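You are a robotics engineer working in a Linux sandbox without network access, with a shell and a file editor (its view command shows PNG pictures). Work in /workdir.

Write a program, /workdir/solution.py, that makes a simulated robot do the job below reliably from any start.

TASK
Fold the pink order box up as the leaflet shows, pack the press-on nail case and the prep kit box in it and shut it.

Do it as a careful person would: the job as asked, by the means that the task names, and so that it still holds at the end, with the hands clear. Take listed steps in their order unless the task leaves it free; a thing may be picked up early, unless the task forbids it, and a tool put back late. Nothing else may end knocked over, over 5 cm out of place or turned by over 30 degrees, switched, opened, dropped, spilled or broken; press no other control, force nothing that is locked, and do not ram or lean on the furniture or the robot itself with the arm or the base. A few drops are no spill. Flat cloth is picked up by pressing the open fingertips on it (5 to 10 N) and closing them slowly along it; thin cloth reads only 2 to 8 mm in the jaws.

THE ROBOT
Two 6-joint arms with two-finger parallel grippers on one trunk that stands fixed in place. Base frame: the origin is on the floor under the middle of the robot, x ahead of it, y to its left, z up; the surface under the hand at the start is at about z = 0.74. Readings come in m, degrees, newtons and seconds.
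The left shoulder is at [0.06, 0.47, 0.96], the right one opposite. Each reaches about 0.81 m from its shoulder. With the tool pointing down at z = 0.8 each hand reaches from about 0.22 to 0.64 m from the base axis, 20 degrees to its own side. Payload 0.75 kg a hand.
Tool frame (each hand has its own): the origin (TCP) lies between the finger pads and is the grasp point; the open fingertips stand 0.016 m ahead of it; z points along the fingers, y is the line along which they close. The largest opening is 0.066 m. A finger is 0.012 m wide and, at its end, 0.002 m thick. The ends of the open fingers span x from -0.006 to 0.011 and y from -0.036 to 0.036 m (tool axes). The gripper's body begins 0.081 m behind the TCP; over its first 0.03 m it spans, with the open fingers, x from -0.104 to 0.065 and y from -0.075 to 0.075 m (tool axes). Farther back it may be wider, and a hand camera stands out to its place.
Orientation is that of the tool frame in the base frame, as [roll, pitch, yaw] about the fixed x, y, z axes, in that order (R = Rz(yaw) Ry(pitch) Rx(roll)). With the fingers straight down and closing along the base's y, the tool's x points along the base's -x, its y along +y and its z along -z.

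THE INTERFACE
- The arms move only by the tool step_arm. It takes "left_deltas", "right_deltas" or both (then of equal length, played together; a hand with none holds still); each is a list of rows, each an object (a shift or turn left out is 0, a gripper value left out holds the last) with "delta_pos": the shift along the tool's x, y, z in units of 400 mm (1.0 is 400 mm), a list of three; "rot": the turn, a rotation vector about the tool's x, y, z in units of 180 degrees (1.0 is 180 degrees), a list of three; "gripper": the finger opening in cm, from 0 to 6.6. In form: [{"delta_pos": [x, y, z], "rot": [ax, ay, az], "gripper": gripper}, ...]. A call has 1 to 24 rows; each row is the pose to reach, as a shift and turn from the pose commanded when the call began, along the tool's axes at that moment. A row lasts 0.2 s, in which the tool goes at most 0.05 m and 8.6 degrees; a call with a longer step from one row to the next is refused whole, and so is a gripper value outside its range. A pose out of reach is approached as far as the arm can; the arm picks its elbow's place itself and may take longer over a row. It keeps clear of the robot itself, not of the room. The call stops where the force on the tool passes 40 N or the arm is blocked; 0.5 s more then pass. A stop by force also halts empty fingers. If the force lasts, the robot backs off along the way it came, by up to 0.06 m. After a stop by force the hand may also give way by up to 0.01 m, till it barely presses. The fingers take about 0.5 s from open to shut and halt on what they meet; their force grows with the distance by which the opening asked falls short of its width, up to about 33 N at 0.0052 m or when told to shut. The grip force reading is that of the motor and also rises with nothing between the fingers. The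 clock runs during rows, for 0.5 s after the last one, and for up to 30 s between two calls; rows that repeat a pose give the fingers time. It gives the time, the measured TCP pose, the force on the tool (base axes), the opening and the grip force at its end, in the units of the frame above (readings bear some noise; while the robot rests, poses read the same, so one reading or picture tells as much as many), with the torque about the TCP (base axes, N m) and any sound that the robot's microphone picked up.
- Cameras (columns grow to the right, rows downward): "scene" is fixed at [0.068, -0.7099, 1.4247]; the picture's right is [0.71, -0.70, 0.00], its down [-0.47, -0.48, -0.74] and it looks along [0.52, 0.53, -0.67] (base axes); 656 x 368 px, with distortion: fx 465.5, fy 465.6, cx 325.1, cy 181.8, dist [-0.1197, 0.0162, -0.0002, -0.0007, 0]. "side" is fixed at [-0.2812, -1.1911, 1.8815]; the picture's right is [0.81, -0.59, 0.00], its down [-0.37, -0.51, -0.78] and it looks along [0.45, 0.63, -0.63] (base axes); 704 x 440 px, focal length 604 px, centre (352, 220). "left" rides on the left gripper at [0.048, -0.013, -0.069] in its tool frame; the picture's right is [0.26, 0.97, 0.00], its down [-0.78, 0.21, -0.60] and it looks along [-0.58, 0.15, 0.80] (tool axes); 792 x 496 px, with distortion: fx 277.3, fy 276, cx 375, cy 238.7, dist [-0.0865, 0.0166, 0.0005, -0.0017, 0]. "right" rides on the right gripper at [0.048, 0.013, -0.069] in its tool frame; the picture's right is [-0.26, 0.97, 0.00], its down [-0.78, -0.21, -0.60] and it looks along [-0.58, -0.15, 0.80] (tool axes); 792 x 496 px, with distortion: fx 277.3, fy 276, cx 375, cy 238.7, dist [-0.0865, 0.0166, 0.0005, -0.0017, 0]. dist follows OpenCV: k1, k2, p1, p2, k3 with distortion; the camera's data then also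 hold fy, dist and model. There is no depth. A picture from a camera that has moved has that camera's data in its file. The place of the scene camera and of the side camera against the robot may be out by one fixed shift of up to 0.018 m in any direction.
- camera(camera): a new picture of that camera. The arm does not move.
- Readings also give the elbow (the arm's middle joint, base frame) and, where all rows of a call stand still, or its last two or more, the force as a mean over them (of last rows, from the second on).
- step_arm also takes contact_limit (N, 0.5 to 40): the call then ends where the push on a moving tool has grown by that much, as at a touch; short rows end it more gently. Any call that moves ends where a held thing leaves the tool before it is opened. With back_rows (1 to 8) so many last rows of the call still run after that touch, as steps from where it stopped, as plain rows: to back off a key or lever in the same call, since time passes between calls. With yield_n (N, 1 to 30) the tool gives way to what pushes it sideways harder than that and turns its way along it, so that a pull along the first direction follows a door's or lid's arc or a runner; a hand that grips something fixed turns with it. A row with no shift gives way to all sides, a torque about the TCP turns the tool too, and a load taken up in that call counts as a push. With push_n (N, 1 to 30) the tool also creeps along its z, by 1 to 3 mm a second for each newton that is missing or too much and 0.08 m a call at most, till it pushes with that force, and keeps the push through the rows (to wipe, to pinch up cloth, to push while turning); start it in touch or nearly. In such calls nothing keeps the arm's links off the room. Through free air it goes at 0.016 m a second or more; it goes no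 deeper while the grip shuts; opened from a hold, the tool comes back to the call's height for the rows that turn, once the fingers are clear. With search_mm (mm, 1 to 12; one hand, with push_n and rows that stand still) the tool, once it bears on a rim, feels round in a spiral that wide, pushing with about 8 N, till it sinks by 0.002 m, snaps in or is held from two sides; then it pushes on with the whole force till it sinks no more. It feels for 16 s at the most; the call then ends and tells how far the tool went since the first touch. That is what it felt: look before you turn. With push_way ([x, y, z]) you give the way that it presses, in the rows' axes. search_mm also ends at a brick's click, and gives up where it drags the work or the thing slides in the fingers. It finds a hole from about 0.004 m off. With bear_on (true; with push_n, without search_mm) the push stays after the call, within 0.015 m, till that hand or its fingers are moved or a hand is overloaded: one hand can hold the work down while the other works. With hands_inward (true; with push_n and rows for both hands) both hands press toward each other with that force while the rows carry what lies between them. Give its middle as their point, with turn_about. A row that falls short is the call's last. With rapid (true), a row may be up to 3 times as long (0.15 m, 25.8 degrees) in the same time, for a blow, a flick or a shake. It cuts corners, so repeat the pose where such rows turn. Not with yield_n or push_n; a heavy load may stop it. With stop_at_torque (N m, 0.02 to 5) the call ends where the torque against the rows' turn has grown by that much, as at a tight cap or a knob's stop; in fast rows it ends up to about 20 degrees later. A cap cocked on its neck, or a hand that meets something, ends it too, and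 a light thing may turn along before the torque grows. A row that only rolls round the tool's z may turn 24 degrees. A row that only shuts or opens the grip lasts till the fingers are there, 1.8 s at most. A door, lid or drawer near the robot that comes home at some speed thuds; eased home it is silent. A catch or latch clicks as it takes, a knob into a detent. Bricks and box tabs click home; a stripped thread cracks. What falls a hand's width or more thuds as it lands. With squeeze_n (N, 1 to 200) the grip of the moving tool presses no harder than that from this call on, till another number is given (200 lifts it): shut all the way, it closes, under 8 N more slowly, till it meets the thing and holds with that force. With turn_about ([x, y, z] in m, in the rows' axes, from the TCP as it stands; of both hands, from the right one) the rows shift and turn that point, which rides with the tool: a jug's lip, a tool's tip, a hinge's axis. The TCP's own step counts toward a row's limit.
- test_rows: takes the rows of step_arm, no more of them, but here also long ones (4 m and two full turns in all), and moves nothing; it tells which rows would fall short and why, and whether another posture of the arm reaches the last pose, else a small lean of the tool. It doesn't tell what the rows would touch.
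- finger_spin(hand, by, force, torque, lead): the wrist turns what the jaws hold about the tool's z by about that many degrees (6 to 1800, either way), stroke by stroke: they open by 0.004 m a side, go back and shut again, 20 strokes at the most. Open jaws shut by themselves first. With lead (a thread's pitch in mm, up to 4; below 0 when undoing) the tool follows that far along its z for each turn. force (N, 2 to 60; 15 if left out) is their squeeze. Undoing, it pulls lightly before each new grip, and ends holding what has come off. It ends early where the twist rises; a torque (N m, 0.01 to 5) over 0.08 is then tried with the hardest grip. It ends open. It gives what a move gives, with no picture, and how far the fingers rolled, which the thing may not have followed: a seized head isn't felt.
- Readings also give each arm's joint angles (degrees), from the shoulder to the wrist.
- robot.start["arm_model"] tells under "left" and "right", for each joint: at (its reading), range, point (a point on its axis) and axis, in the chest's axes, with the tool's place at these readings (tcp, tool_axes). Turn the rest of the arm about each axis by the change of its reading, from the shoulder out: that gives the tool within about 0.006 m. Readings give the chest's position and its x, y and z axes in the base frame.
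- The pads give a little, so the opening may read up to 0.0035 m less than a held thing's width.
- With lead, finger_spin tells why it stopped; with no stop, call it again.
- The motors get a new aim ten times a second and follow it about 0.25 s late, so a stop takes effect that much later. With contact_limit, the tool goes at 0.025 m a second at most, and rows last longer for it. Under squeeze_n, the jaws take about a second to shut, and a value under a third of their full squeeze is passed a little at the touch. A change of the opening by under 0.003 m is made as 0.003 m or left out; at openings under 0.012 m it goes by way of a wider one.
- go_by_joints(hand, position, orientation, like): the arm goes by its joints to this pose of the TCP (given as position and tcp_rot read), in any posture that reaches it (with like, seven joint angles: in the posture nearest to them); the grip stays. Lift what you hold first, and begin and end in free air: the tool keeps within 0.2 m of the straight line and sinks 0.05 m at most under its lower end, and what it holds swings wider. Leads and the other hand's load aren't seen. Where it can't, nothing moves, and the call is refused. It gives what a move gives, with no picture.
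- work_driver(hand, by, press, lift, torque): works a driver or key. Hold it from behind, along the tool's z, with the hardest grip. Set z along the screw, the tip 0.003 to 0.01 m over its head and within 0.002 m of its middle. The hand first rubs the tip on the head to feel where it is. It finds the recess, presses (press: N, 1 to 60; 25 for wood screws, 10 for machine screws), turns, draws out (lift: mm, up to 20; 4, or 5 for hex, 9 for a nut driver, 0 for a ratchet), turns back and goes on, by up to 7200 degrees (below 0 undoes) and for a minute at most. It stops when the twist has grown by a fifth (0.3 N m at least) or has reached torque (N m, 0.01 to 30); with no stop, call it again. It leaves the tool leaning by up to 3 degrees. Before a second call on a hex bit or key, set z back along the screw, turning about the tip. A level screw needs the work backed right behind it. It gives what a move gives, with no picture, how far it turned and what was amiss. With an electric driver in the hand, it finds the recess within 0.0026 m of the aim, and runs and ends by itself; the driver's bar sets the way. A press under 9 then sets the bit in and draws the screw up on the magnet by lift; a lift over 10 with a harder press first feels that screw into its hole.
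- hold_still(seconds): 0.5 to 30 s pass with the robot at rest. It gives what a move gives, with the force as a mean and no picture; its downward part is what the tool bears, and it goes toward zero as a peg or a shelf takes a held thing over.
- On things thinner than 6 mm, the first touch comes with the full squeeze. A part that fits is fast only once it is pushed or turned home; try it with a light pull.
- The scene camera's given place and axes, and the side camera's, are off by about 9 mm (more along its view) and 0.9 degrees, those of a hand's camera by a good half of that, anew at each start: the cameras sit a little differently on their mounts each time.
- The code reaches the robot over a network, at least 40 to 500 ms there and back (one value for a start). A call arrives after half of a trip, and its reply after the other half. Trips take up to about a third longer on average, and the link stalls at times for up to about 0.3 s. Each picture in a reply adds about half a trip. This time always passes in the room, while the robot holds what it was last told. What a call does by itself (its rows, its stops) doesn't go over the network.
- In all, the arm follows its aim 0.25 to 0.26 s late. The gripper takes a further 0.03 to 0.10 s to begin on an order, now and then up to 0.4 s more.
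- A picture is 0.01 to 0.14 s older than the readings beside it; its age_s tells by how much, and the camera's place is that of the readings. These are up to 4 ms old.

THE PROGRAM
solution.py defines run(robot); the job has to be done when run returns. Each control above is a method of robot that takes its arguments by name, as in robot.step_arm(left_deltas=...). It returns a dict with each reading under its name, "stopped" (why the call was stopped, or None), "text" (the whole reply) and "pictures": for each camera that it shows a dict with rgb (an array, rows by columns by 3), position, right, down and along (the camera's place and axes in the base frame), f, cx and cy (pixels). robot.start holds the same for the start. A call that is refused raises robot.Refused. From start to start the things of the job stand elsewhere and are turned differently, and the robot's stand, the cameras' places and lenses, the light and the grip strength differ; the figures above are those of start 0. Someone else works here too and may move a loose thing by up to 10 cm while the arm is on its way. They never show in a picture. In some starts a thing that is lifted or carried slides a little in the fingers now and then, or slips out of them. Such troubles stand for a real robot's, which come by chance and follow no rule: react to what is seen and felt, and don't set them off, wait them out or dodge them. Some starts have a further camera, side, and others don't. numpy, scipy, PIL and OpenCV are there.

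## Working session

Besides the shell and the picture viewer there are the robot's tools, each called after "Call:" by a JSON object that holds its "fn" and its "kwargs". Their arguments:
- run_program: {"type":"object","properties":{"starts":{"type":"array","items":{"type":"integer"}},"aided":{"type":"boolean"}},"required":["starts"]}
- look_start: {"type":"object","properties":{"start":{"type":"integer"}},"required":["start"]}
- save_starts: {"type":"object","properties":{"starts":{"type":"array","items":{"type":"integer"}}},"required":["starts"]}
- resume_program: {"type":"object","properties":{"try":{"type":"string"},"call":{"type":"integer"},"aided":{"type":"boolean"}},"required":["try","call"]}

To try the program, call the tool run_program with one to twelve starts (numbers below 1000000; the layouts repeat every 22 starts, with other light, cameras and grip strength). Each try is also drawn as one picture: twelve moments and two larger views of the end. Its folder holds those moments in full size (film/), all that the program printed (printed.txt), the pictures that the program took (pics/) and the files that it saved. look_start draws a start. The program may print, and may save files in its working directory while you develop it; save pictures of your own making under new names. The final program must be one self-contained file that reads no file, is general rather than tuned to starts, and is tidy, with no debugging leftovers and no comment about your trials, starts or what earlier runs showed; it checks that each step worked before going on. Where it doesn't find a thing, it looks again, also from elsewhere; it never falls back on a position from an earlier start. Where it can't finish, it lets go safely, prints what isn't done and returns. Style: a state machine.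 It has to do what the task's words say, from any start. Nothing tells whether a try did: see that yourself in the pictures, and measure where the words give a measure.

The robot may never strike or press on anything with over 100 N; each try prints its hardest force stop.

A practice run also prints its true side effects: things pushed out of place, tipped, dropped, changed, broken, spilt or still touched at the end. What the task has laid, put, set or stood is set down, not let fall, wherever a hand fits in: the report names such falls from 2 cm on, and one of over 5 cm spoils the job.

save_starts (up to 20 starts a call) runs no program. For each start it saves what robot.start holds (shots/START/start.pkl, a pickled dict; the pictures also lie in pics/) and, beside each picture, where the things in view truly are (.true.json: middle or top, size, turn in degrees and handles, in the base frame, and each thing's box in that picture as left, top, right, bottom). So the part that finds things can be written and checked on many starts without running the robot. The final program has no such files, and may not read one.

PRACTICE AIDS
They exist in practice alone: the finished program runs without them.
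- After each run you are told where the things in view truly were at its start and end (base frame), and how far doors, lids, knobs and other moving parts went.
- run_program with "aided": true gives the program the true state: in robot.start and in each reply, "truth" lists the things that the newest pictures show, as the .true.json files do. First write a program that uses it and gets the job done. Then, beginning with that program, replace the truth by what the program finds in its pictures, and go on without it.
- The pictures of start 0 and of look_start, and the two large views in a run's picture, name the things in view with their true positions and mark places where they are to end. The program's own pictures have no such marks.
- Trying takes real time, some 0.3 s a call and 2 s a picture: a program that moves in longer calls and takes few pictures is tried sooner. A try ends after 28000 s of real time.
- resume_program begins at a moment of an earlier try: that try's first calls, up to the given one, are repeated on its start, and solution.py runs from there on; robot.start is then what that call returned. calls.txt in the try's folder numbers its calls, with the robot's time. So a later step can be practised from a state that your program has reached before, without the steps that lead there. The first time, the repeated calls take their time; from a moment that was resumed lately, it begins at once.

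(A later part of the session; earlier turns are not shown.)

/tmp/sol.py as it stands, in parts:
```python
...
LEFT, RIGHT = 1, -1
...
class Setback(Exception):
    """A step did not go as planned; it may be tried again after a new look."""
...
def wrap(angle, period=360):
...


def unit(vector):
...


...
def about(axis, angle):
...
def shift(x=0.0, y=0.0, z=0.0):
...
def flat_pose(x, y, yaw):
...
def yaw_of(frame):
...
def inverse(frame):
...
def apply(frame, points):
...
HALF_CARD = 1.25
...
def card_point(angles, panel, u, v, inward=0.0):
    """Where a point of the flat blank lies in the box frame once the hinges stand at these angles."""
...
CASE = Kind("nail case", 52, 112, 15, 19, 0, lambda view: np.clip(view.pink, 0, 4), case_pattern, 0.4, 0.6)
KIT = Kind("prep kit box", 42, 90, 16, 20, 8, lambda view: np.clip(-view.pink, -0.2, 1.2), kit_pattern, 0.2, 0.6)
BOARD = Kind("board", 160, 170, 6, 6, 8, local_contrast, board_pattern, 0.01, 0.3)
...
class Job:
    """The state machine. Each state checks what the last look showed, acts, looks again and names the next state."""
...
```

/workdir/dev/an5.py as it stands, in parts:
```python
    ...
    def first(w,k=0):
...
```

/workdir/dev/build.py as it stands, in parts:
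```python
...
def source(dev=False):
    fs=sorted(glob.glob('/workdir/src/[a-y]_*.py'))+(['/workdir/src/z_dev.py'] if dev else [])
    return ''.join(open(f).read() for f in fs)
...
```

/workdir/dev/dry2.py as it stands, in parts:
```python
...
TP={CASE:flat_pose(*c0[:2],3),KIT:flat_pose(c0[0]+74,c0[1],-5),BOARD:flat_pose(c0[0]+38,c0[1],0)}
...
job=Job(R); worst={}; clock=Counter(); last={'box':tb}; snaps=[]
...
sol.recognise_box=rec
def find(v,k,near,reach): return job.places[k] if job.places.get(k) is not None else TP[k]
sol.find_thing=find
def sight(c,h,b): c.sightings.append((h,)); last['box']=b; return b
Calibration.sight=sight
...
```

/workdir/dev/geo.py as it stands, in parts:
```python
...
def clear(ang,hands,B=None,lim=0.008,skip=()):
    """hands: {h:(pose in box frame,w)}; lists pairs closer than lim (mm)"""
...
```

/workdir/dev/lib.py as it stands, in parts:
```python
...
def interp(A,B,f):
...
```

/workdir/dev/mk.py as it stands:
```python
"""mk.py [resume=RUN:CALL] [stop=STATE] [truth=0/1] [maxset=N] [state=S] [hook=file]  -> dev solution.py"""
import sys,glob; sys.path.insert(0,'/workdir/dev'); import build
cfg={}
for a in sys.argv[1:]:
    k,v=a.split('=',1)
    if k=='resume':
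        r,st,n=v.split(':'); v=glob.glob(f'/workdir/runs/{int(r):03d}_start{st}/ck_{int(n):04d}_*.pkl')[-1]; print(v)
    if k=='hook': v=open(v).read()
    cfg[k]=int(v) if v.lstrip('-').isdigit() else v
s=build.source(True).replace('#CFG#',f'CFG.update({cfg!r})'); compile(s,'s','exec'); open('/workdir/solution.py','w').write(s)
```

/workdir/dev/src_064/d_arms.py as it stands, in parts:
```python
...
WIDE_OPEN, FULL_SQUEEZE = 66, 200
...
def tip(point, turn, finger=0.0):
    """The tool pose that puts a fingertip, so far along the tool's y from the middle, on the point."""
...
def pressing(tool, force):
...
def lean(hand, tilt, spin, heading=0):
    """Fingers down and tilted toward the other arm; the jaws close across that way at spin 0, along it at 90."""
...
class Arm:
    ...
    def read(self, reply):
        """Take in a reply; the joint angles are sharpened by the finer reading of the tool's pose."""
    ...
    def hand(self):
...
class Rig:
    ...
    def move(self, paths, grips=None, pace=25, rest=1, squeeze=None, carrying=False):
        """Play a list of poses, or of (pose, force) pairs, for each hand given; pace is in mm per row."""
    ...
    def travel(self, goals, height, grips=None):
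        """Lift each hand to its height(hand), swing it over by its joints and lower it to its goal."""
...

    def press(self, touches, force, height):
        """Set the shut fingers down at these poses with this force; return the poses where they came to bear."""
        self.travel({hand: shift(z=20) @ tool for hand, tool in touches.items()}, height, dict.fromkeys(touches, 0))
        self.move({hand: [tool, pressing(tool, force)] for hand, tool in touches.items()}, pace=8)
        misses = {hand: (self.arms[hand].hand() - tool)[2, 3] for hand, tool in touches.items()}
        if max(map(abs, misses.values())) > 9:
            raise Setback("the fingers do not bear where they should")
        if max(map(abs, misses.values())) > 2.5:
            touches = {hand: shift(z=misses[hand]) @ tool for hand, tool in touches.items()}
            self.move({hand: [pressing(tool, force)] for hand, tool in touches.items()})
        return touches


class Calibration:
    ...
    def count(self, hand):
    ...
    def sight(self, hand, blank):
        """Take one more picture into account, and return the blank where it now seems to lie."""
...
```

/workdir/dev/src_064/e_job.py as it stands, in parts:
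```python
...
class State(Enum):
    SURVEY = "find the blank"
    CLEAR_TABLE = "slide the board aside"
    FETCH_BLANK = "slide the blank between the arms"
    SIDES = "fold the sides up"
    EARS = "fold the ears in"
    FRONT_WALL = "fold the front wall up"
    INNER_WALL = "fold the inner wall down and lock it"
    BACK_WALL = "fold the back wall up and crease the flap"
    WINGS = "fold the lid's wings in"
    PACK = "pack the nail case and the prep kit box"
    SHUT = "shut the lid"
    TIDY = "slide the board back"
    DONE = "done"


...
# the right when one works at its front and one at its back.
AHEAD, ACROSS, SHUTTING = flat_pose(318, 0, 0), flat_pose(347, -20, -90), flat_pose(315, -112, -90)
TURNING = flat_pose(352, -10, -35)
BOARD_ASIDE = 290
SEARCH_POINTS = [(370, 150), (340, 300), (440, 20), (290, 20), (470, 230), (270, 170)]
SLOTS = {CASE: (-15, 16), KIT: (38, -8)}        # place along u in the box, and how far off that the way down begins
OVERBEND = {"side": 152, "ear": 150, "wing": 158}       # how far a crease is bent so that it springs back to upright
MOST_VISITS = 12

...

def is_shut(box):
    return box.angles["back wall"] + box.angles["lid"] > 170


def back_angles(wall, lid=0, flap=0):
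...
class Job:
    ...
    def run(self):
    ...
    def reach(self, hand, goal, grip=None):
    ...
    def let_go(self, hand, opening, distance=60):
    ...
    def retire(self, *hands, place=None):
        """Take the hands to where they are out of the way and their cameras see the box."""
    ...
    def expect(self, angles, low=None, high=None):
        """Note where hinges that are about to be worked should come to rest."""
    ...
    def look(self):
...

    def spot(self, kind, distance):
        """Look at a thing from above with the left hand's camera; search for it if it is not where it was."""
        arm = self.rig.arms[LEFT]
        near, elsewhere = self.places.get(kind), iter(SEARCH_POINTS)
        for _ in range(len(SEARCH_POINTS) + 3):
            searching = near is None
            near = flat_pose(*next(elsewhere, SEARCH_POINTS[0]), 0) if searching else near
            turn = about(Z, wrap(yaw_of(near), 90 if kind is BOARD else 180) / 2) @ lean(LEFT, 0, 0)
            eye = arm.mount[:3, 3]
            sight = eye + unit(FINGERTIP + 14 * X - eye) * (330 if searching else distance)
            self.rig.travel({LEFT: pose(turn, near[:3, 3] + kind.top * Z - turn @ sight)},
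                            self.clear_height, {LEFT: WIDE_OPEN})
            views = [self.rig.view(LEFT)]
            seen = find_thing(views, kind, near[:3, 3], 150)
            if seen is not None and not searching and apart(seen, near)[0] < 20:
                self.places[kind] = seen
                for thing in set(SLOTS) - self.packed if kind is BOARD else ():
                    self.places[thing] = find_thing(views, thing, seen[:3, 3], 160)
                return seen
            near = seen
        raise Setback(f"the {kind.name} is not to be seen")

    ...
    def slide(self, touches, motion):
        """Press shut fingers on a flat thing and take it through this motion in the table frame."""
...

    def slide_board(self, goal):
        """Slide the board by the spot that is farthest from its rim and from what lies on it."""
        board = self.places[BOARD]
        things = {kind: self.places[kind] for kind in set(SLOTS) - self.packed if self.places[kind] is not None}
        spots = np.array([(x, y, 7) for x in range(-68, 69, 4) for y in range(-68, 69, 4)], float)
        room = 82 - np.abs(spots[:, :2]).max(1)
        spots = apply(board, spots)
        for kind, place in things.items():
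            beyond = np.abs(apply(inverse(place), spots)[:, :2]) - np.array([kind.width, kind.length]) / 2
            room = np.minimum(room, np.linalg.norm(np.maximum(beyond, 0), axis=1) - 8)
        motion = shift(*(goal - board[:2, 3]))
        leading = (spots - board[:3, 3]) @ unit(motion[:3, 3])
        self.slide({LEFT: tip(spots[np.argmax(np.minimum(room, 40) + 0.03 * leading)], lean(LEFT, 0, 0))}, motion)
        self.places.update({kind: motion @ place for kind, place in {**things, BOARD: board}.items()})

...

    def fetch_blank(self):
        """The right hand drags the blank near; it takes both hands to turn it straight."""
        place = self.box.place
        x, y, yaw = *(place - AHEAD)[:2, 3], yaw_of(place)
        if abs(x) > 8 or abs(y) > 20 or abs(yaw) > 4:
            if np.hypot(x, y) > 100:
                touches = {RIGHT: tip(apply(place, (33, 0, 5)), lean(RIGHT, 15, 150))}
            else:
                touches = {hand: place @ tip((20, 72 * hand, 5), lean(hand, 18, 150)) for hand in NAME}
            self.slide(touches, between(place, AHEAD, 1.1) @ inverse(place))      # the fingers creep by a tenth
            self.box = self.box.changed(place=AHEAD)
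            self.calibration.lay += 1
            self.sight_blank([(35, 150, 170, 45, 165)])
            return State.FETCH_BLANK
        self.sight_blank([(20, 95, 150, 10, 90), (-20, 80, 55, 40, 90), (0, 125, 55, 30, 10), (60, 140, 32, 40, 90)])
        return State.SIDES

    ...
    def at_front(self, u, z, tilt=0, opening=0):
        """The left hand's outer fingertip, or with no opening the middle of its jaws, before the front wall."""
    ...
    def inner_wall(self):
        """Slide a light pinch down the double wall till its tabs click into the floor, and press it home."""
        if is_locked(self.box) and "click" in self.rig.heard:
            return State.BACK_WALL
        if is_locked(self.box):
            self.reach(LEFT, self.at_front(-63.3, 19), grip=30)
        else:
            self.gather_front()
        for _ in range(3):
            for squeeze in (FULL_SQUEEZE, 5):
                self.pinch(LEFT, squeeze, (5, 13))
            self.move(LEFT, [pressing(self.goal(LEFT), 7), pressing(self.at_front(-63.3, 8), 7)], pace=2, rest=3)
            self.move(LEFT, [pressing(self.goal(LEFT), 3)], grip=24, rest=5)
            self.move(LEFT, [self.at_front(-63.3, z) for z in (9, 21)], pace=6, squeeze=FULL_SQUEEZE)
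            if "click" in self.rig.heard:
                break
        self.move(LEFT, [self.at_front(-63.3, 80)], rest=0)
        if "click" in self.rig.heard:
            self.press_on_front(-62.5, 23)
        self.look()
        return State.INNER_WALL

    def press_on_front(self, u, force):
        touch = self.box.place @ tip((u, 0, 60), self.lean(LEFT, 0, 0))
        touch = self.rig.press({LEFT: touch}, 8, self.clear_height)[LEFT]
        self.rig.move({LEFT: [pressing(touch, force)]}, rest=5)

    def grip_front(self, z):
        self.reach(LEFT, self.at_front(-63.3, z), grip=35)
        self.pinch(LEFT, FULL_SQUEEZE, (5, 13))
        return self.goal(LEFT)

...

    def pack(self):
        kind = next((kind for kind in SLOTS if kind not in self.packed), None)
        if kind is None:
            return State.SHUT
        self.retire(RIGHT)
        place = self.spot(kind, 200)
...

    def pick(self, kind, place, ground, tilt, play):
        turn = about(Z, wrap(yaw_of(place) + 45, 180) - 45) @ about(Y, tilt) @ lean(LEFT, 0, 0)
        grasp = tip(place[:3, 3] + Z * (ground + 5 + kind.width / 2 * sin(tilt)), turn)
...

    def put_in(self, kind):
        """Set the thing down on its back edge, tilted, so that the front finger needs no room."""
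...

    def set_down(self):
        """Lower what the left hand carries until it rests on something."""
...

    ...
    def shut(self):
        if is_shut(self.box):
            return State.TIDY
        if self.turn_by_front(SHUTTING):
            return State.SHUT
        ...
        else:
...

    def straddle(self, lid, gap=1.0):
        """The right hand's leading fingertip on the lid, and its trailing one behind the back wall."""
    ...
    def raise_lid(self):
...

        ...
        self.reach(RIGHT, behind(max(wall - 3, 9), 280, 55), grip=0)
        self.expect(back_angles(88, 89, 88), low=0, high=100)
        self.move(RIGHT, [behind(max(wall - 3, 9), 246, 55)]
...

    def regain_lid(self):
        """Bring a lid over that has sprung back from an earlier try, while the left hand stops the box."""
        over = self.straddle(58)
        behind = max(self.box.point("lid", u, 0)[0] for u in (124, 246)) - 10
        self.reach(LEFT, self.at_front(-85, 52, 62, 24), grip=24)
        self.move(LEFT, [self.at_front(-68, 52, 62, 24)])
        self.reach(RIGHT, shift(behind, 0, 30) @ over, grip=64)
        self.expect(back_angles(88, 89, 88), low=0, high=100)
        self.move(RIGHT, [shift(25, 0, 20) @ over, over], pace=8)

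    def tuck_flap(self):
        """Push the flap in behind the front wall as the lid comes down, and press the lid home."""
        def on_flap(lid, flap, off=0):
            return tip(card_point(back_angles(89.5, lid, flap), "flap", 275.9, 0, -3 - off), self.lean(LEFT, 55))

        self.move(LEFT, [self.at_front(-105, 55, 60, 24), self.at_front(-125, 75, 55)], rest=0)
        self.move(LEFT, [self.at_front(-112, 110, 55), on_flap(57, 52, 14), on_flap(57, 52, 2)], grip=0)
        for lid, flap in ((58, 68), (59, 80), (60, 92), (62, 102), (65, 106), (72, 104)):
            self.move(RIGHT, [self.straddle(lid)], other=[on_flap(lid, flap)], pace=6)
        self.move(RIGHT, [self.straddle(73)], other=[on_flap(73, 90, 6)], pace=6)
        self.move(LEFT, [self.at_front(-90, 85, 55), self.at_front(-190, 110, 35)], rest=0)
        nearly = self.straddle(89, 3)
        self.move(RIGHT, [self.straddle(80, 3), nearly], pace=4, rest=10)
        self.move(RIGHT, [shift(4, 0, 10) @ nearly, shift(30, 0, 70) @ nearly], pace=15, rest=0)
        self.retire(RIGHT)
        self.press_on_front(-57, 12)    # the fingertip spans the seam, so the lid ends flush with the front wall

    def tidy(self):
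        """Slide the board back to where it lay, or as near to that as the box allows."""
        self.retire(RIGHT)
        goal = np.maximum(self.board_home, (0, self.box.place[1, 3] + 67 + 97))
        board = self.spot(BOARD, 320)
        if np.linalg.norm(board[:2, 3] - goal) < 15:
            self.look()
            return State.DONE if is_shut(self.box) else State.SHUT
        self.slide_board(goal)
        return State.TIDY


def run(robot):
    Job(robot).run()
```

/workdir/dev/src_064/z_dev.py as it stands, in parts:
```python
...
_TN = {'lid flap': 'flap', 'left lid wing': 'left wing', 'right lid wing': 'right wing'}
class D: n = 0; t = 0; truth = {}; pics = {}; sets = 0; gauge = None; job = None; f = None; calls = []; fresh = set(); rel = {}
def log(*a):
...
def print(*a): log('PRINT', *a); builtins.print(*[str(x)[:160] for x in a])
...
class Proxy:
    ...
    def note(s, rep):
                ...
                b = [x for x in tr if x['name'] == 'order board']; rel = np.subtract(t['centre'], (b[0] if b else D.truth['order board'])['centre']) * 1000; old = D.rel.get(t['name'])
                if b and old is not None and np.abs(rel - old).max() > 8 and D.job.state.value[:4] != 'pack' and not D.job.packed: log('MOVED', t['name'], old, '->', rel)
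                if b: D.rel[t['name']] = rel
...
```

View /workdir/v.png

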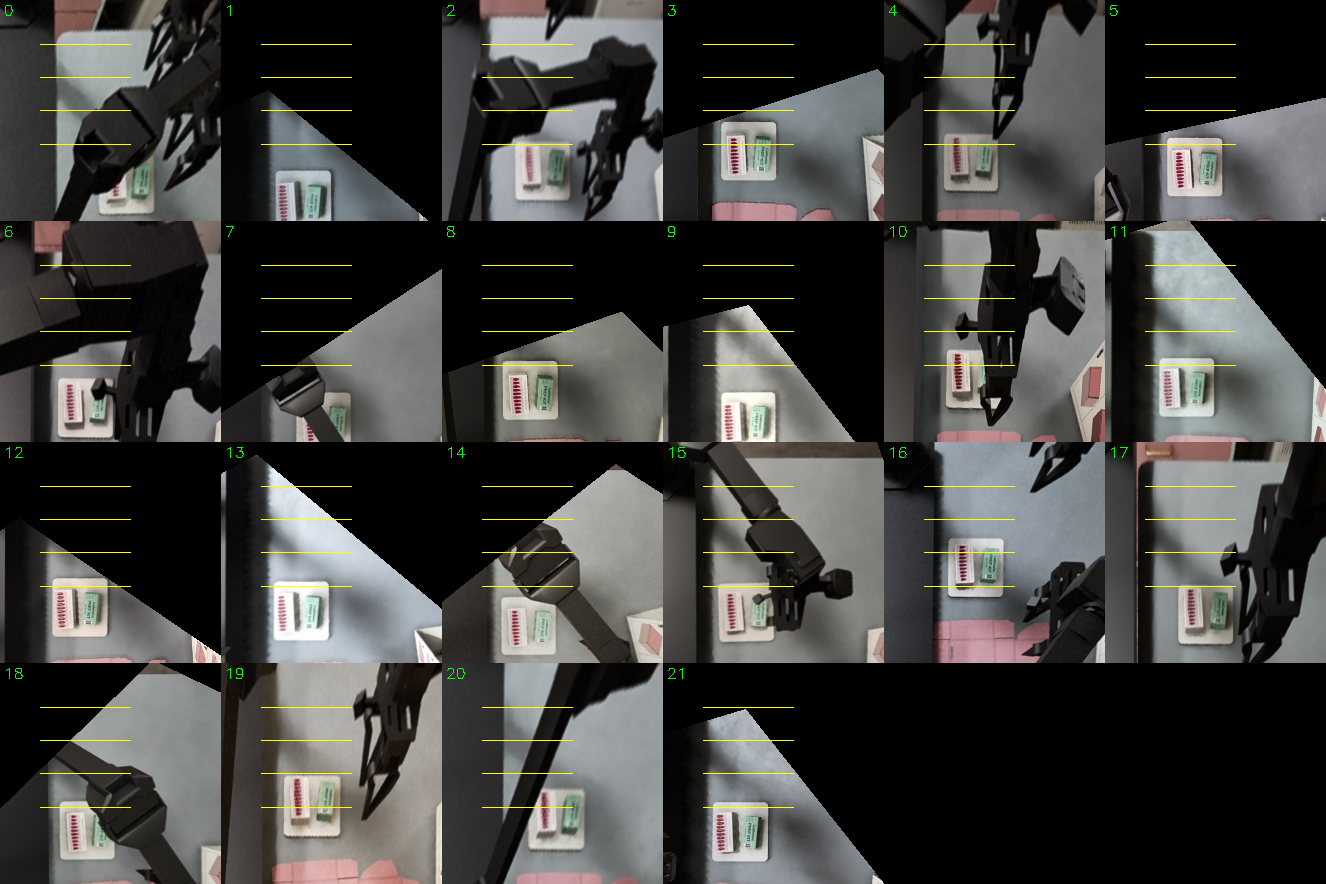

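```bash
cd /workdir; grep -h "FIND board (" runs/06*/log.txt | python3 -c "
import sys,re
e=[]
for l in sys.stdin:
    m=re.findall(r'\(([-\d. ]+)\)',l)
    if len(m)==2:
        a,b=[list(map(float,x.split())) for x in m]; e.append(round((a[2]-b[2]+90)%180-90))
print(len(e),sorted(e)[:5],sorted(e)[-5:])"; grep -c "FIND board None" runs/06*/log.txt | grep -v ":0"
python3 - <<'E'
p='src/e_job.py'; s=open(p).read()
def rep(a,b,new):
    global s
    i=s.index(a); j=s.index(b,i); s=s[:i]+new+s[j:]
def sub(a,b):
    global s
    assert s.count(a)==1,(a,s.count(a)); s=s.replace(a,b)
sub('''    SHUT = "shut the lid"
''','''    SHUT = "shut the lid"
    PRESS_LID = "press the lid home"
''')
sub('BOARD_ASIDE = 290\n','WORK_AREA = 240         # how far to the left the table has to be clear\n')
sub('MOST_VISITS = 12','MOST_VISITS = 15')
rep('    def slide_board(self, goal):','    def fetch_blank(self):','''    def board_turn(self):
        return wrap(yaw_of(self.places[BOARD]) - yaw_of(self.board_home), 90)

    def slide_board(self, y):
        """Tow the board by a free spot ahead of its middle, so that it trails into the heading that it had at first."""
        board = self.places[BOARD]
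        goal = flat_pose(self.board_home[0, 3], y, yaw_of(board) - self.board_turn())
        spots = np.array([(x, y, 7) for x in range(-68, 69, 4) for y in range(-68, 69, 4)], float)
        room = 82 - np.abs(spots[:, :2]).max(1)
        for kind in set(SLOTS) - self.packed:
            if self.places[kind] is not None:
                beyond = (np.abs(apply(inverse(self.places[kind]) @ board, spots)[:, :2])
                          - np.array([kind.width, kind.length]) / 2)
                room = np.minimum(room, np.linalg.norm(np.maximum(beyond, 0), axis=1) - 8)
        ahead = 45 * unit(-apply(inverse(goal), board[:3, 3]))
        spot = spots[np.argmax(np.minimum(room, 14) - np.linalg.norm(spots - ahead, axis=1) / 8)]
        self.slide({LEFT: tip(apply(board, spot), lean(LEFT, 0, 0))}, goal @ inverse(board))
        self.places[BOARD] = goal

    def clear_table(self):
        board = self.spot(BOARD)
        if self.board_home is None:
            self.box = self.calibration.sight(LEFT, self.box)
            board = self.board_home = self.spot(BOARD)
        if board[1, 3] - BOARD.length / 2 < WORK_AREA - 15:
            self.slide_board(WORK_AREA + 105)
            return State.CLEAR_TABLE
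        for kind, beside in zip(SLOTS, (125, 195)):
            place = self.spot(kind) if self.places[kind] is None else self.places[kind]
            if place[1, 3] - kind.length / 2 < WORK_AREA:
                self.pick(kind, self.spot(kind))
                self.put_aside(board[:3, 3] + beside * X + 30 * Y)
                return State.CLEAR_TABLE
        return State.FETCH_BLANK

''')
sub('def spot(self, kind, distance):','def spot(self, kind):')
sub('(330 if searching else distance)','(325 if searching or kind is BOARD else 200)')
rep('    def press_on_front(self, u, force):','    def grip_front(self, z):','''    def press_on_front(self, touch, force, opening=0):
        touch = self.rig.press({LEFT: self.box.place @ touch}, 8, self.clear_height, opening)[LEFT]
        self.rig.move({LEFT: [pressing(touch, force)]}, rest=5)

''')
sub('self.press_on_front(-62.5, 23)','self.press_on_front(tip((-62.5, 0, 60), self.lean(LEFT, 0, 0)), 23)')
rep('    def pack(self):','        turn = about(Z, wrap(yaw_of(place) + 45, 180)','''    def place_in_box(self, place):
        """How far along u a thing lies, or None if it is not in the box."""
        u, v, _ = apply(inverse(self.box.place), place[:3, 3])
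        return u if abs(u) < 60 and abs(v) < 80 else None

    def pack(self):
        kind = next((kind for kind in SLOTS if kind not in self.packed), None)
        if kind is None:
            return State.SHUT
        self.retire(RIGHT)
        place = self.spot(kind)
        u = self.place_in_box(place)
        if u is not None and -7 - self.visits[self.state] < u - SLOTS[kind][0] < 12:
            self.packed.add(kind)
            return State.PACK
        self.pick(kind, place)
        self.packed.clear()     # one thing may shove the other
        self.put_in(kind)
        return State.PACK

    def pick(self, kind, place):
        u = self.place_in_box(place)
        on_board = np.abs(place - self.places[BOARD])[:2, 3].max() < 85
        ground, tilt, play = (6 * on_board, 0, 18) if u is None else (2.5, max(-0.8 * u, 0), 9)
''')
sub('''    def set_down(self):''','''    def put_aside(self, point):
        rest = tip(point + 5 * Z, lean(LEFT, 0, 0))
        path = [shift(z=35) @ tool for tool in (self.rig.arms[LEFT].goal(), rest)] + [rest]
        self.rig.move({LEFT: path}, pace=18, carrying=True)
        self.load = None
        self.let_go(LEFT, WIDE_OPEN)

    def set_down(self):''')
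sub('''def is_shut(box):
    return box.angles["back wall"] + box.angles["lid"] > 170
''','''def gape(box):
    """The angle by which the lid stands open."""
    return 180 - box.angles["back wall"] - box.angles["lid"]
''')
sub('''        if is_shut(self.box):
            return State.TIDY
''','''        if gape(self.box) < 15:
            return State.PRESS_LID
''')
rep('    def regain_lid(self):','\n\ndef run(robot):','''    def regain_lid(self):
        """Bring a lid over that has sprung back from an earlier try, while the left hand stops the box."""
        def on_lid(wall, lid, off=0):
            point = card_point(back_angles(wall, lid), "lid", 172, 0, -HALF_CARD - off)
            return tip(point, self.lean(RIGHT, 40), 31.6)

        wall, lid = self.box.angles["back wall"], self.box.angles["lid"]
        self.reach(LEFT, self.at_front(-85, 52, 62, 24), grip=24)
        self.move(LEFT, [self.at_front(-68, 52, 62, 24)])
        self.reach(RIGHT, on_lid(wall, lid, 18), grip=64)
        self.expect(back_angles(88, 87, 88), low=0, high=100)
        arc = np.linspace((wall, lid), (max(wall, 75), max(lid, 68)), 6)       # the fingertip need not slide on it
        self.move(RIGHT, [on_lid(*angles) for angles in arc] + [self.straddle(58)], pace=6)

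    def push_flap(self, depth):
        """Push the flap in while the lid comes down, till its edge is behind the front wall."""
        def on_flap(lid, flap, off):
            return tip(card_point(back_angles(89.5, lid, flap), "flap", 275.9, 0, -3 - off), self.lean(LEFT, 55))

        self.move(LEFT, [self.at_front(-112, 110, 55), on_flap(57, 52, 14), on_flap(57, 52, 2)], grip=0)
        for lid, flap in ((58, 68), (59, 80), (60, 92), (62, 102), (65, 106), (73, 104)):
            off = np.interp(flap, (80, 102), (0, -depth))
            self.move(RIGHT, [self.straddle(lid)], other=[on_flap(lid, flap, off)], pace=6)
        self.move(RIGHT, [self.straddle(75)], other=[on_flap(74, 90, 6)], pace=6)
        self.move(LEFT, [self.at_front(-90, 85, 55), self.at_front(-190, 110, 35)], rest=0)

    def tuck_flap(self):
        """Bring the lid down; if the flap lands on the front wall, ease the lid up and push the flap farther."""
        arm, down = self.rig.arms[RIGHT], self.straddle(89, 3)
        self.move(LEFT, [self.at_front(-105, 55, 60, 24), self.at_front(-125, 75, 55)], rest=0)
        for depth in (4, 7, 10):
            self.move(RIGHT, [self.straddle(58)], pace=6)
            self.push_flap(depth)
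            self.move(RIGHT, [self.straddle(80, 3), down], pace=4, rest=10)
            if (arm.hand() - arm.goal())[2, 3] < 12:
                break
        self.move(RIGHT, [shift(4, 0, 10) @ down, shift(30, 0, 70) @ down], pace=15, rest=0)

    def press_lid(self):
        """One fingertip comes down on the lid and one on the front wall, so the lid ends flush with the wall."""
        self.press_on_front(self.at_front(-63.5, 60, 4, 17), 12, opening=16)
        self.expect(back_angles(88, 92, 88), low=0, high=100)
        self.look()
        return State.TIDY if gape(self.box) < 6 else State.SHUT

    def tidy(self):
        """Slide the board back to where it lay, or as near to that as the box allows."""
        self.retire(RIGHT)
        x, y = self.board_home[0, 3], max(self.board_home[1, 3], self.box.place[1, 3] + 164)
        back = np.linalg.norm(self.spot(BOARD)[:2, 3] - (x, y)) < 18
        if back and abs(self.board_turn()) < 15:
            self.look()
            return State.DONE if gape(self.box) < 8 else State.SHUT
        self.slide_board(y + 120 * back)        # it takes a long way to straighten it
        return State.TIDY
''')
sub("self.expect(back_angles(88, 89, 88), low=0, high=100)","self.expect(back_angles(88, 87, 88), low=0, high=100)")
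sub("flat_pose(315, -112, -90)","flat_pose(303, -112, -90)")
open(p,'w').write(s)
p='src/d_arms.py'; s=open(p).read()
rep('    def press(self, touches, force, height):','        self.move({hand: [tool, pressing','''    def press(self, touches, force, height, opening=0):
        """Set the fingers down at these poses with this force; return the poses where they came to bear."""
        above = {hand: shift(z=20) @ tool for hand, tool in touches.items()}
        self.travel(above, height, dict.fromkeys(touches, opening))
''')
open(p,'w').write(s)
p='src/z_dev.py'; s=open(p).read()
sub("and not D.job.packed: log('MOVED', t['name'], old, '->', rel)","and not D.job.packed and D.mv < 4: D.mv += 1; log('MOVED', t['name'], old, '->', rel)")
sub("class D: n = 0;","class D: mv = 0; n = 0;")
open(p,'w').write(s)
E
grep -n "is_shut\|BOARD_ASIDE" src/*.py; cd dev; python3 - <<'E'
s=open('dry2.py').read()
s=s.replace("def find(v,k,near,reach): return job.places[k] if job.places.get(k) is not None else TP[k]","""def find(v,k,near,reach):
    if k is not BOARD and job.state is State.CLEAR_TABLE and job.places.get(BOARD) is not None: return shift(y=job.places[BOARD][1,3]-TP[BOARD][1,3])@TP[k]
    return job.places[k] if job.places.get(k) is not None else TP[k]""")
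open('dry2.py','w').write(s)
E
ONLY="CLEAR_TABLE PACK SHUT PRESS_LID TIDY" python3 dry2.py 1 2>&1 | tail -14
```

```text
90 [-2, -2, -1, -1, -1] [1, 89, 89, 89, 90]
The box is folded, packed and shut.
SHUT:shut1647/turn_by_front1500/grip_front1493 lrail:slab=5
SHUT:shut1647/turn_by_front1501/carry1347 lrail:slab=6
SHUT:shut1650/raise_lid1671/reach1079 lf+:front=-1 lf-:inner=-1 lf+:top=2 lf-:top=2 lf+:inner=6
PRESS_LID:press_lid1728/look1144/retire1113 lf+:top=0 lf-:lid=2 lf+:front=2 lf+:inner=2 lf-:flap=6
{'SURVEY': 14, 'CLEAR_TABLE': 29, 'FETCH_BLANK': 54, 'SIDES': 141, 'EARS': 187, 'FRONT_WALL': 51, 'INNER_WALL': 68, 'BACK_WALL': 57, 'WINGS': 123, 'PACK': 59, 'SHUT': 107, 'PRESS_LID': 22, 'TIDY': 45} 959
```

```bash
cd /workdir; cat > dev/h_sab.py <<'E'
_h = int(round(D.robot.start['left_position'][0] * 1e4)) + int(round(D.robot.start['right_position'][1] * 1e4))
_mode, _drop = _h % 3, (_h // 3) % 4
log('SAB mode', _mode, 'drop', _drop); builtins.print('SAB', _mode, _drop)
_left = [(0, 1, 3)[_mode], _drop]
_pf = Job.push_flap
def _push(j, depth):
    if _left[0] > 0: _left[0] -= 1; depth = -9
    _pf(j, depth)
Job.push_flap = _push
_pi = Job.put_in
def _put(j, kind):
    if _left[1] and kind is (CASE, KIT)[(_h // 12) % 2]:
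        how = _left[1]; _left[1] = 0; here = j.goal(LEFT)
        if how == 1: j.put_aside(j.places[BOARD][:3, 3] + 195 * X + 30 * Y); return
        j.places[kind] = j.box.place @ shift(SLOTS[kind][0])
        at = tip((0, (170, 25)[how - 2], 86), about(Y, (8, 14)[how - 2]) @ lean(LEFT, 0, 0))
        j.move(LEFT, [shift(z=75) @ here, at]); j.move(LEFT, [at], grip=66, rest=4); j.move(LEFT, [at], grip=0, rest=4)
        raise Setback('SAB drop')
    _pi(j, kind)
Job.put_in = _put
E
python3 dev/mk.py truth=0 maxset=6 hook=dev/h_sab.py
```

```text
(no output)
```

Call:
{"fn": "run_program", "kwargs": {"starts": [18,7,100,104,107,109,110,118,120], "aided": true}}

```text
start 18: the program ran to its end; ended at 1013 s after 392 calls; force stops 0; side effects: none; picture: runs/065_start18/film.png
truly, at the start (base frame, m): pink order box middle [0.345, -0.159, 0.741], turned -86.0 degrees; press-on nail case middle [0.287, 0.14, 0.754], turned -87.0 degrees; pink order box inside top [0.347, -0.158, 0.743], turned -86.0 degrees; prep kit box middle [0.361, 0.14, 0.754], turned -95.0 degrees; order board middle [0.325, 0.14, 0.743], turned -90.0 degrees; pink order box left side middle [0.336, -0.044, 0.741], turned to -0.0 degrees (shut 90.0, open 0.0); pink order box left back ear middle [0.429, -0.037, 0.741], turned to 0.0 degrees (shut 90.0, open 0.0); pink order box front wall middle [0.25, -0.166, 0.741], turned to -0.0 degrees (shut 90.0, open 0.0); pink order box left front ear middle [0.244, -0.051, 0.741], turned to -0.0 degrees (shut 90.0, open 0.0); pink order box wall top middle [0.219, -0.169, 0.741], turned to -0.0 degrees (shut 90.0, open 0.0); pink order box back wall middle [0.44, -0.151, 0.741], turned to -0.0 degrees (shut 90.0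, open 0.0); pink order box right side middle [0.354, -0.273, 0.741], turned to -0.0 degrees (shut 90.0, open 0.0); pink order box inner wall middle [0.187, -0.171, 0.741], turned to -0.0 degrees (shut 90.0, open 0.0); pink order box right front ear middle [0.262, -0.281, 0.741], turned to -0.0 degrees (shut 90.0, open 0.0); pink order box right back ear middle [0.447, -0.266, 0.741], turned to 0.0 degrees (shut 90.0, open 0.0); pink order box left lid wing middle [0.525, -0.041, 0.741], turned to 0.0 degrees (shut 90.0, open 0.0)
truly, at the end (base frame, m): pink order box middle [0.3, -0.106, 0.741], turned -180.0 degrees; press-on nail case middle [0.304, -0.093, 0.751], turned -179.0 degrees; pink order box inside top [0.3, -0.108, 0.743], turned -180.0 degrees; prep kit box middle [0.311, -0.141, 0.751], turned -179.0 degrees; pink order box wall top middle [0.299, -0.042, 0.799], turned to 86.1 degrees (shut 90.0, open 0.0); pink order box front wall middle [0.299, -0.039, 0.77], turned to 89.5 degrees (shut 90.0, open 0.0); pink order box back wall middle [0.3, -0.174, 0.77], turned to 87.8 degrees (shut 90.0, open 0.0); pink order box lid flap middle [0.299, -0.051, 0.775], turned to 87.9 degrees (shut 90.0, open 0.0); pink order box inner wall middle [0.299, -0.046, 0.771], turned to 93.1 degrees (shut 90.0, open 0.0); pink order box left front ear middle [0.357, -0.042, 0.77], turned to 89.6 degrees (shut 90.0, open 0.0); pink order box right front ear middle [0.242, -0.043, 0.77], turned to 89.6 degrees (shut 90.0, open 0.0); pink order box left back ear middle [0.357, -0.169, 0.77], turned to 89.5 degrees (shut 90.0, open 0.0); pink order box right back ear middle [0.243, -0.17, 0.77], turned to 89.5 degrees (shut 90.0, open 0.0); pink order box lid middle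 [0.3, -0.113, 0.799], turned to 91.9 degrees (shut 90.0, open 0.0); order board middle [0.325, 0.15, 0.743], turned -90.0 degrees; pink order box left lid wing middle [0.38, -0.109, 0.778], turned to 94.4 degrees (shut 90.0, open 0.0)
truly, parts that move: pink order box left side turns from 90 (shut) to 0 (open) degrees: -0 at the start, -0 to 150.8 on the way, 89.7 at the end; pink order box left back ear turns from 90 (shut) to 0 (open) degrees: 0 at the start, -44.4 to 145.2 on the way, 89.5 at the end; pink order box front wall turns from 90 (shut) to 0 (open) degrees: -0 at the start, -0.1 to 90.4 on the way, 89.5 at the end; pink order box left front ear turns from 90 (shut) to 0 (open) degrees: -0 at the start, -44.4 to 145.3 on the way, 89.6 at the end; pink order box wall top turns from 90 (shut) to 0 (open) degrees: -0 at the start, -0.1 to 98 on the way, 86.1 at the end; pink order box back wall turns from 90 (shut) to 0 (open) degrees: -0 at the start, -1.5 to 90.5 on the way, 87.8 at the end; pink order box right side turns from 90 (shut) to 0 (open) degrees: -0 at the start, -0 to 151.1 on the way, 89.9 at the end; pink order box inner wall turns from 90 (shut) to 0 (open) degrees: -0 at the start, -0 to 109.2 on the way, 93.1 at the end
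SAB 0 1
The box is folded, packed and shut.

start 7: the program ran to its end; ended at 511 s after 223 calls; force stops 0; side effects: order board was pushed out of place; picture: runs/065_start7/film.png
truly, at the start (base frame, m): pink order box middle [0.401, -0.261, 0.741], turned -86.0 degrees; press-on nail case middle [0.337, 0.04, 0.754], turned -87.0 degrees; pink order box inside top [0.403, -0.261, 0.743], turned -86.0 degrees; prep kit box middle [0.411, 0.04, 0.754], turned -95.0 degrees; order board middle [0.375, 0.04, 0.743], turned -90.0 degrees; pink order box right side middle [0.409, -0.376, 0.741], turned to -0.0 degrees (shut 90.0, open 0.0); pink order box right back ear middle [0.501, -0.37, 0.741], turned to 0.0 degrees (shut 90.0, open 0.0); pink order box left side middle [0.394, -0.146, 0.741], turned to -0.0 degrees (shut 90.0, open 0.0); pink order box left front ear middle [0.302, -0.152, 0.741], turned to -0.0 degrees (shut 90.0, open 0.0); pink order box right front ear middle [0.316, -0.382, 0.741], turned to -0.0 degrees (shut 90.0, open 0.0); pink order box back wall middle [0.497, -0.255, 0.741], turned to -0.0 degrees (shut 90.0, open 0.0); pink order box right lid wing middle [0.596, -0.352, 0.741], turned to 0.0 degrees (shut 90.0, open 0.0); pink order box left back ear middle [0.487, -0.14, 0.741], turned to 0.0 degrees (shut 90.0, open 0.0); pink order box front wall middle [0.306, -0.267, 0.741], turned to -0.0 degrees (shut 90.0, open 0.0); pink order box lid middle [0.586, -0.249, 0.741], turned to -0.0 degrees (shut 90.0, open 0.0); pink order box wall top middle [0.275, -0.269, 0.741], turned to -0.0 degrees (shut 90.0, open 0.0)
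truly, at the end (base frame, m): pink order box middle [0.401, -0.261, 0.741], turned -86.0 degrees; press-on nail case middle [0.336, 0.337, 0.754], turned -87.0 degrees; pink order box inside top [0.403, -0.261, 0.743], turned -86.0 degrees; prep kit box middle [0.41, 0.337, 0.754], turned -95.0 degrees; pink order box right side middle [0.409, -0.376, 0.741], turned to -0.0 degrees (shut 90.0, open 0.0); pink order box right front ear middle [0.316, -0.382, 0.741], turned to -0.0 degrees (shut 90.0, open 0.0); pink order box right back ear middle [0.501, -0.37, 0.741], turned to 0.0 degrees (shut 90.0, open 0.0); order board middle [0.374, 0.337, 0.743], turned -90.0 degrees; pink order box front wall middle [0.306, -0.267, 0.741], turned to -0.0 degrees (shut 90.0, open 0.0); pink order box wall top middle [0.275, -0.269, 0.741], turned to -0.0 degrees (shut 90.0, open 0.0); pink order box inner wall middle [0.243, -0.271, 0.741], turned to -0.0 degrees (shut 90.0, open 0.0); pink order box back wall middle [0.497, -0.255, 0.741], turned to -0.0 degrees (shut 90.0, open 0.0); pink order box right lid wing middle [0.596, -0.352, 0.741], turned to 0.0 degrees (shut 90.0, open 0.0); pink order box lid middle [0.586, -0.249, 0.741], turned to -0.0 degrees (shut 90.0, open 0.0); pink order box left side middle [0.394, -0.146, 0.741], turned to -0.0 degrees (shut 90.0, open 0.0); pink order box left front ear middle [0.302, -0.152, 0.741], turned to -0.0 degrees (shut 90.0, open 0.0)
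truly, parts that move: pink order box right side turns from 90 (shut) to 0 (open) degrees: -0 at the start, -0 to -0 on the way, -0 at the end; pink order box right back ear turns from 90 (shut) to 0 (open) degrees: 0 at the start, 0 to 0 on the way, 0 at the end; pink order box left side turns from 90 (shut) to 0 (open) degrees: -0 at the start, -0 to -0 on the way, -0 at the end; pink order box left front ear turns from 90 (shut) to 0 (open) degrees: -0 at the start, -0 to -0 on the way, -0 at the end; pink order box right front ear turns from 90 (shut) to 0 (open) degrees: -0 at the start, -0 to -0 on the way, -0 at the end; pink order box back wall turns from 90 (shut) to 0 (open) degrees: -0 at the start, -0 to -0 on the way, -0 at the end; pink order box right lid wing turns from 90 (shut) to 0 (open) degrees: 0 at the start, 0 to 0 on the way, 0 at the end; pink order box left back ear turns from 90 (shut) to 0 (open) degrees: 0 at the start, 0 to 0 on the way, 0 at the end
SAB 1 3
Setback while trying to slide the board aside: the board is not to be seen
Setback while trying to slide the board aside: the board is not to be seen
Setback while trying to slide the board aside: the board is not to be seen
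Setback while trying to slide the board aside: the board is not to be seen
Setback while trying to slide the board aside: the board is not to be seen
Setback while trying to slide the board aside: the board is not to be seen
Setback while trying to slide the board aside: the board is not to be seen

start 100: the program ran to its end; ended at 935 s after 324 calls; force stops 0; side effects: order board was pushed out of place; order box is still touched; picture: runs/065_start100/film.png
truly, at the start (base frame, m): pink order box middle [0.358, -0.155, 0.741], turned -87.0 degrees; press-on nail case middle [0.287, 0.14, 0.754], turned -87.0 degrees; pink order box inside top [0.36, -0.155, 0.743], turned -87.0 degrees; prep kit box middle [0.361, 0.14, 0.754], turned -95.0 degrees; order board middle [0.325, 0.14, 0.743], turned -90.0 degrees; pink order box left side middle [0.353, -0.04, 0.741], turned to -0.0 degrees (shut 90.0, open 0.0); pink order box left front ear middle [0.261, -0.044, 0.741], turned to -0.0 degrees (shut 90.0, open 0.0); pink order box left back ear middle [0.446, -0.036, 0.741], turned to 0.0 degrees (shut 90.0, open 0.0); pink order box front wall middle [0.263, -0.159, 0.741], turned to -0.0 degrees (shut 90.0, open 0.0); pink order box wall top middle [0.231, -0.161, 0.741], turned to -0.0 degrees (shut 90.0, open 0.0); pink order box inner wall middle [0.2, -0.162, 0.741], turned to -0.0 degrees (shut 90.0, open 0.0); pink order box back wall middle [0.453, -0.151, 0.741], turned to -0.0 degrees (shut 90.0, open 0.0); pink order box right side middle [0.363, -0.27, 0.741], turned to -0.0 degrees (shut 90.0, open 0.0); pink order box right front ear middle [0.271, -0.274, 0.741], turned to -0.0 degrees (shut 90.0, open 0.0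); pink order box left lid wing middle [0.542, -0.044, 0.741], turned to 0.0 degrees (shut 90.0, open 0.0); pink order box right back ear middle [0.456, -0.266, 0.741], turned to 0.0 degrees (shut 90.0, open 0.0)
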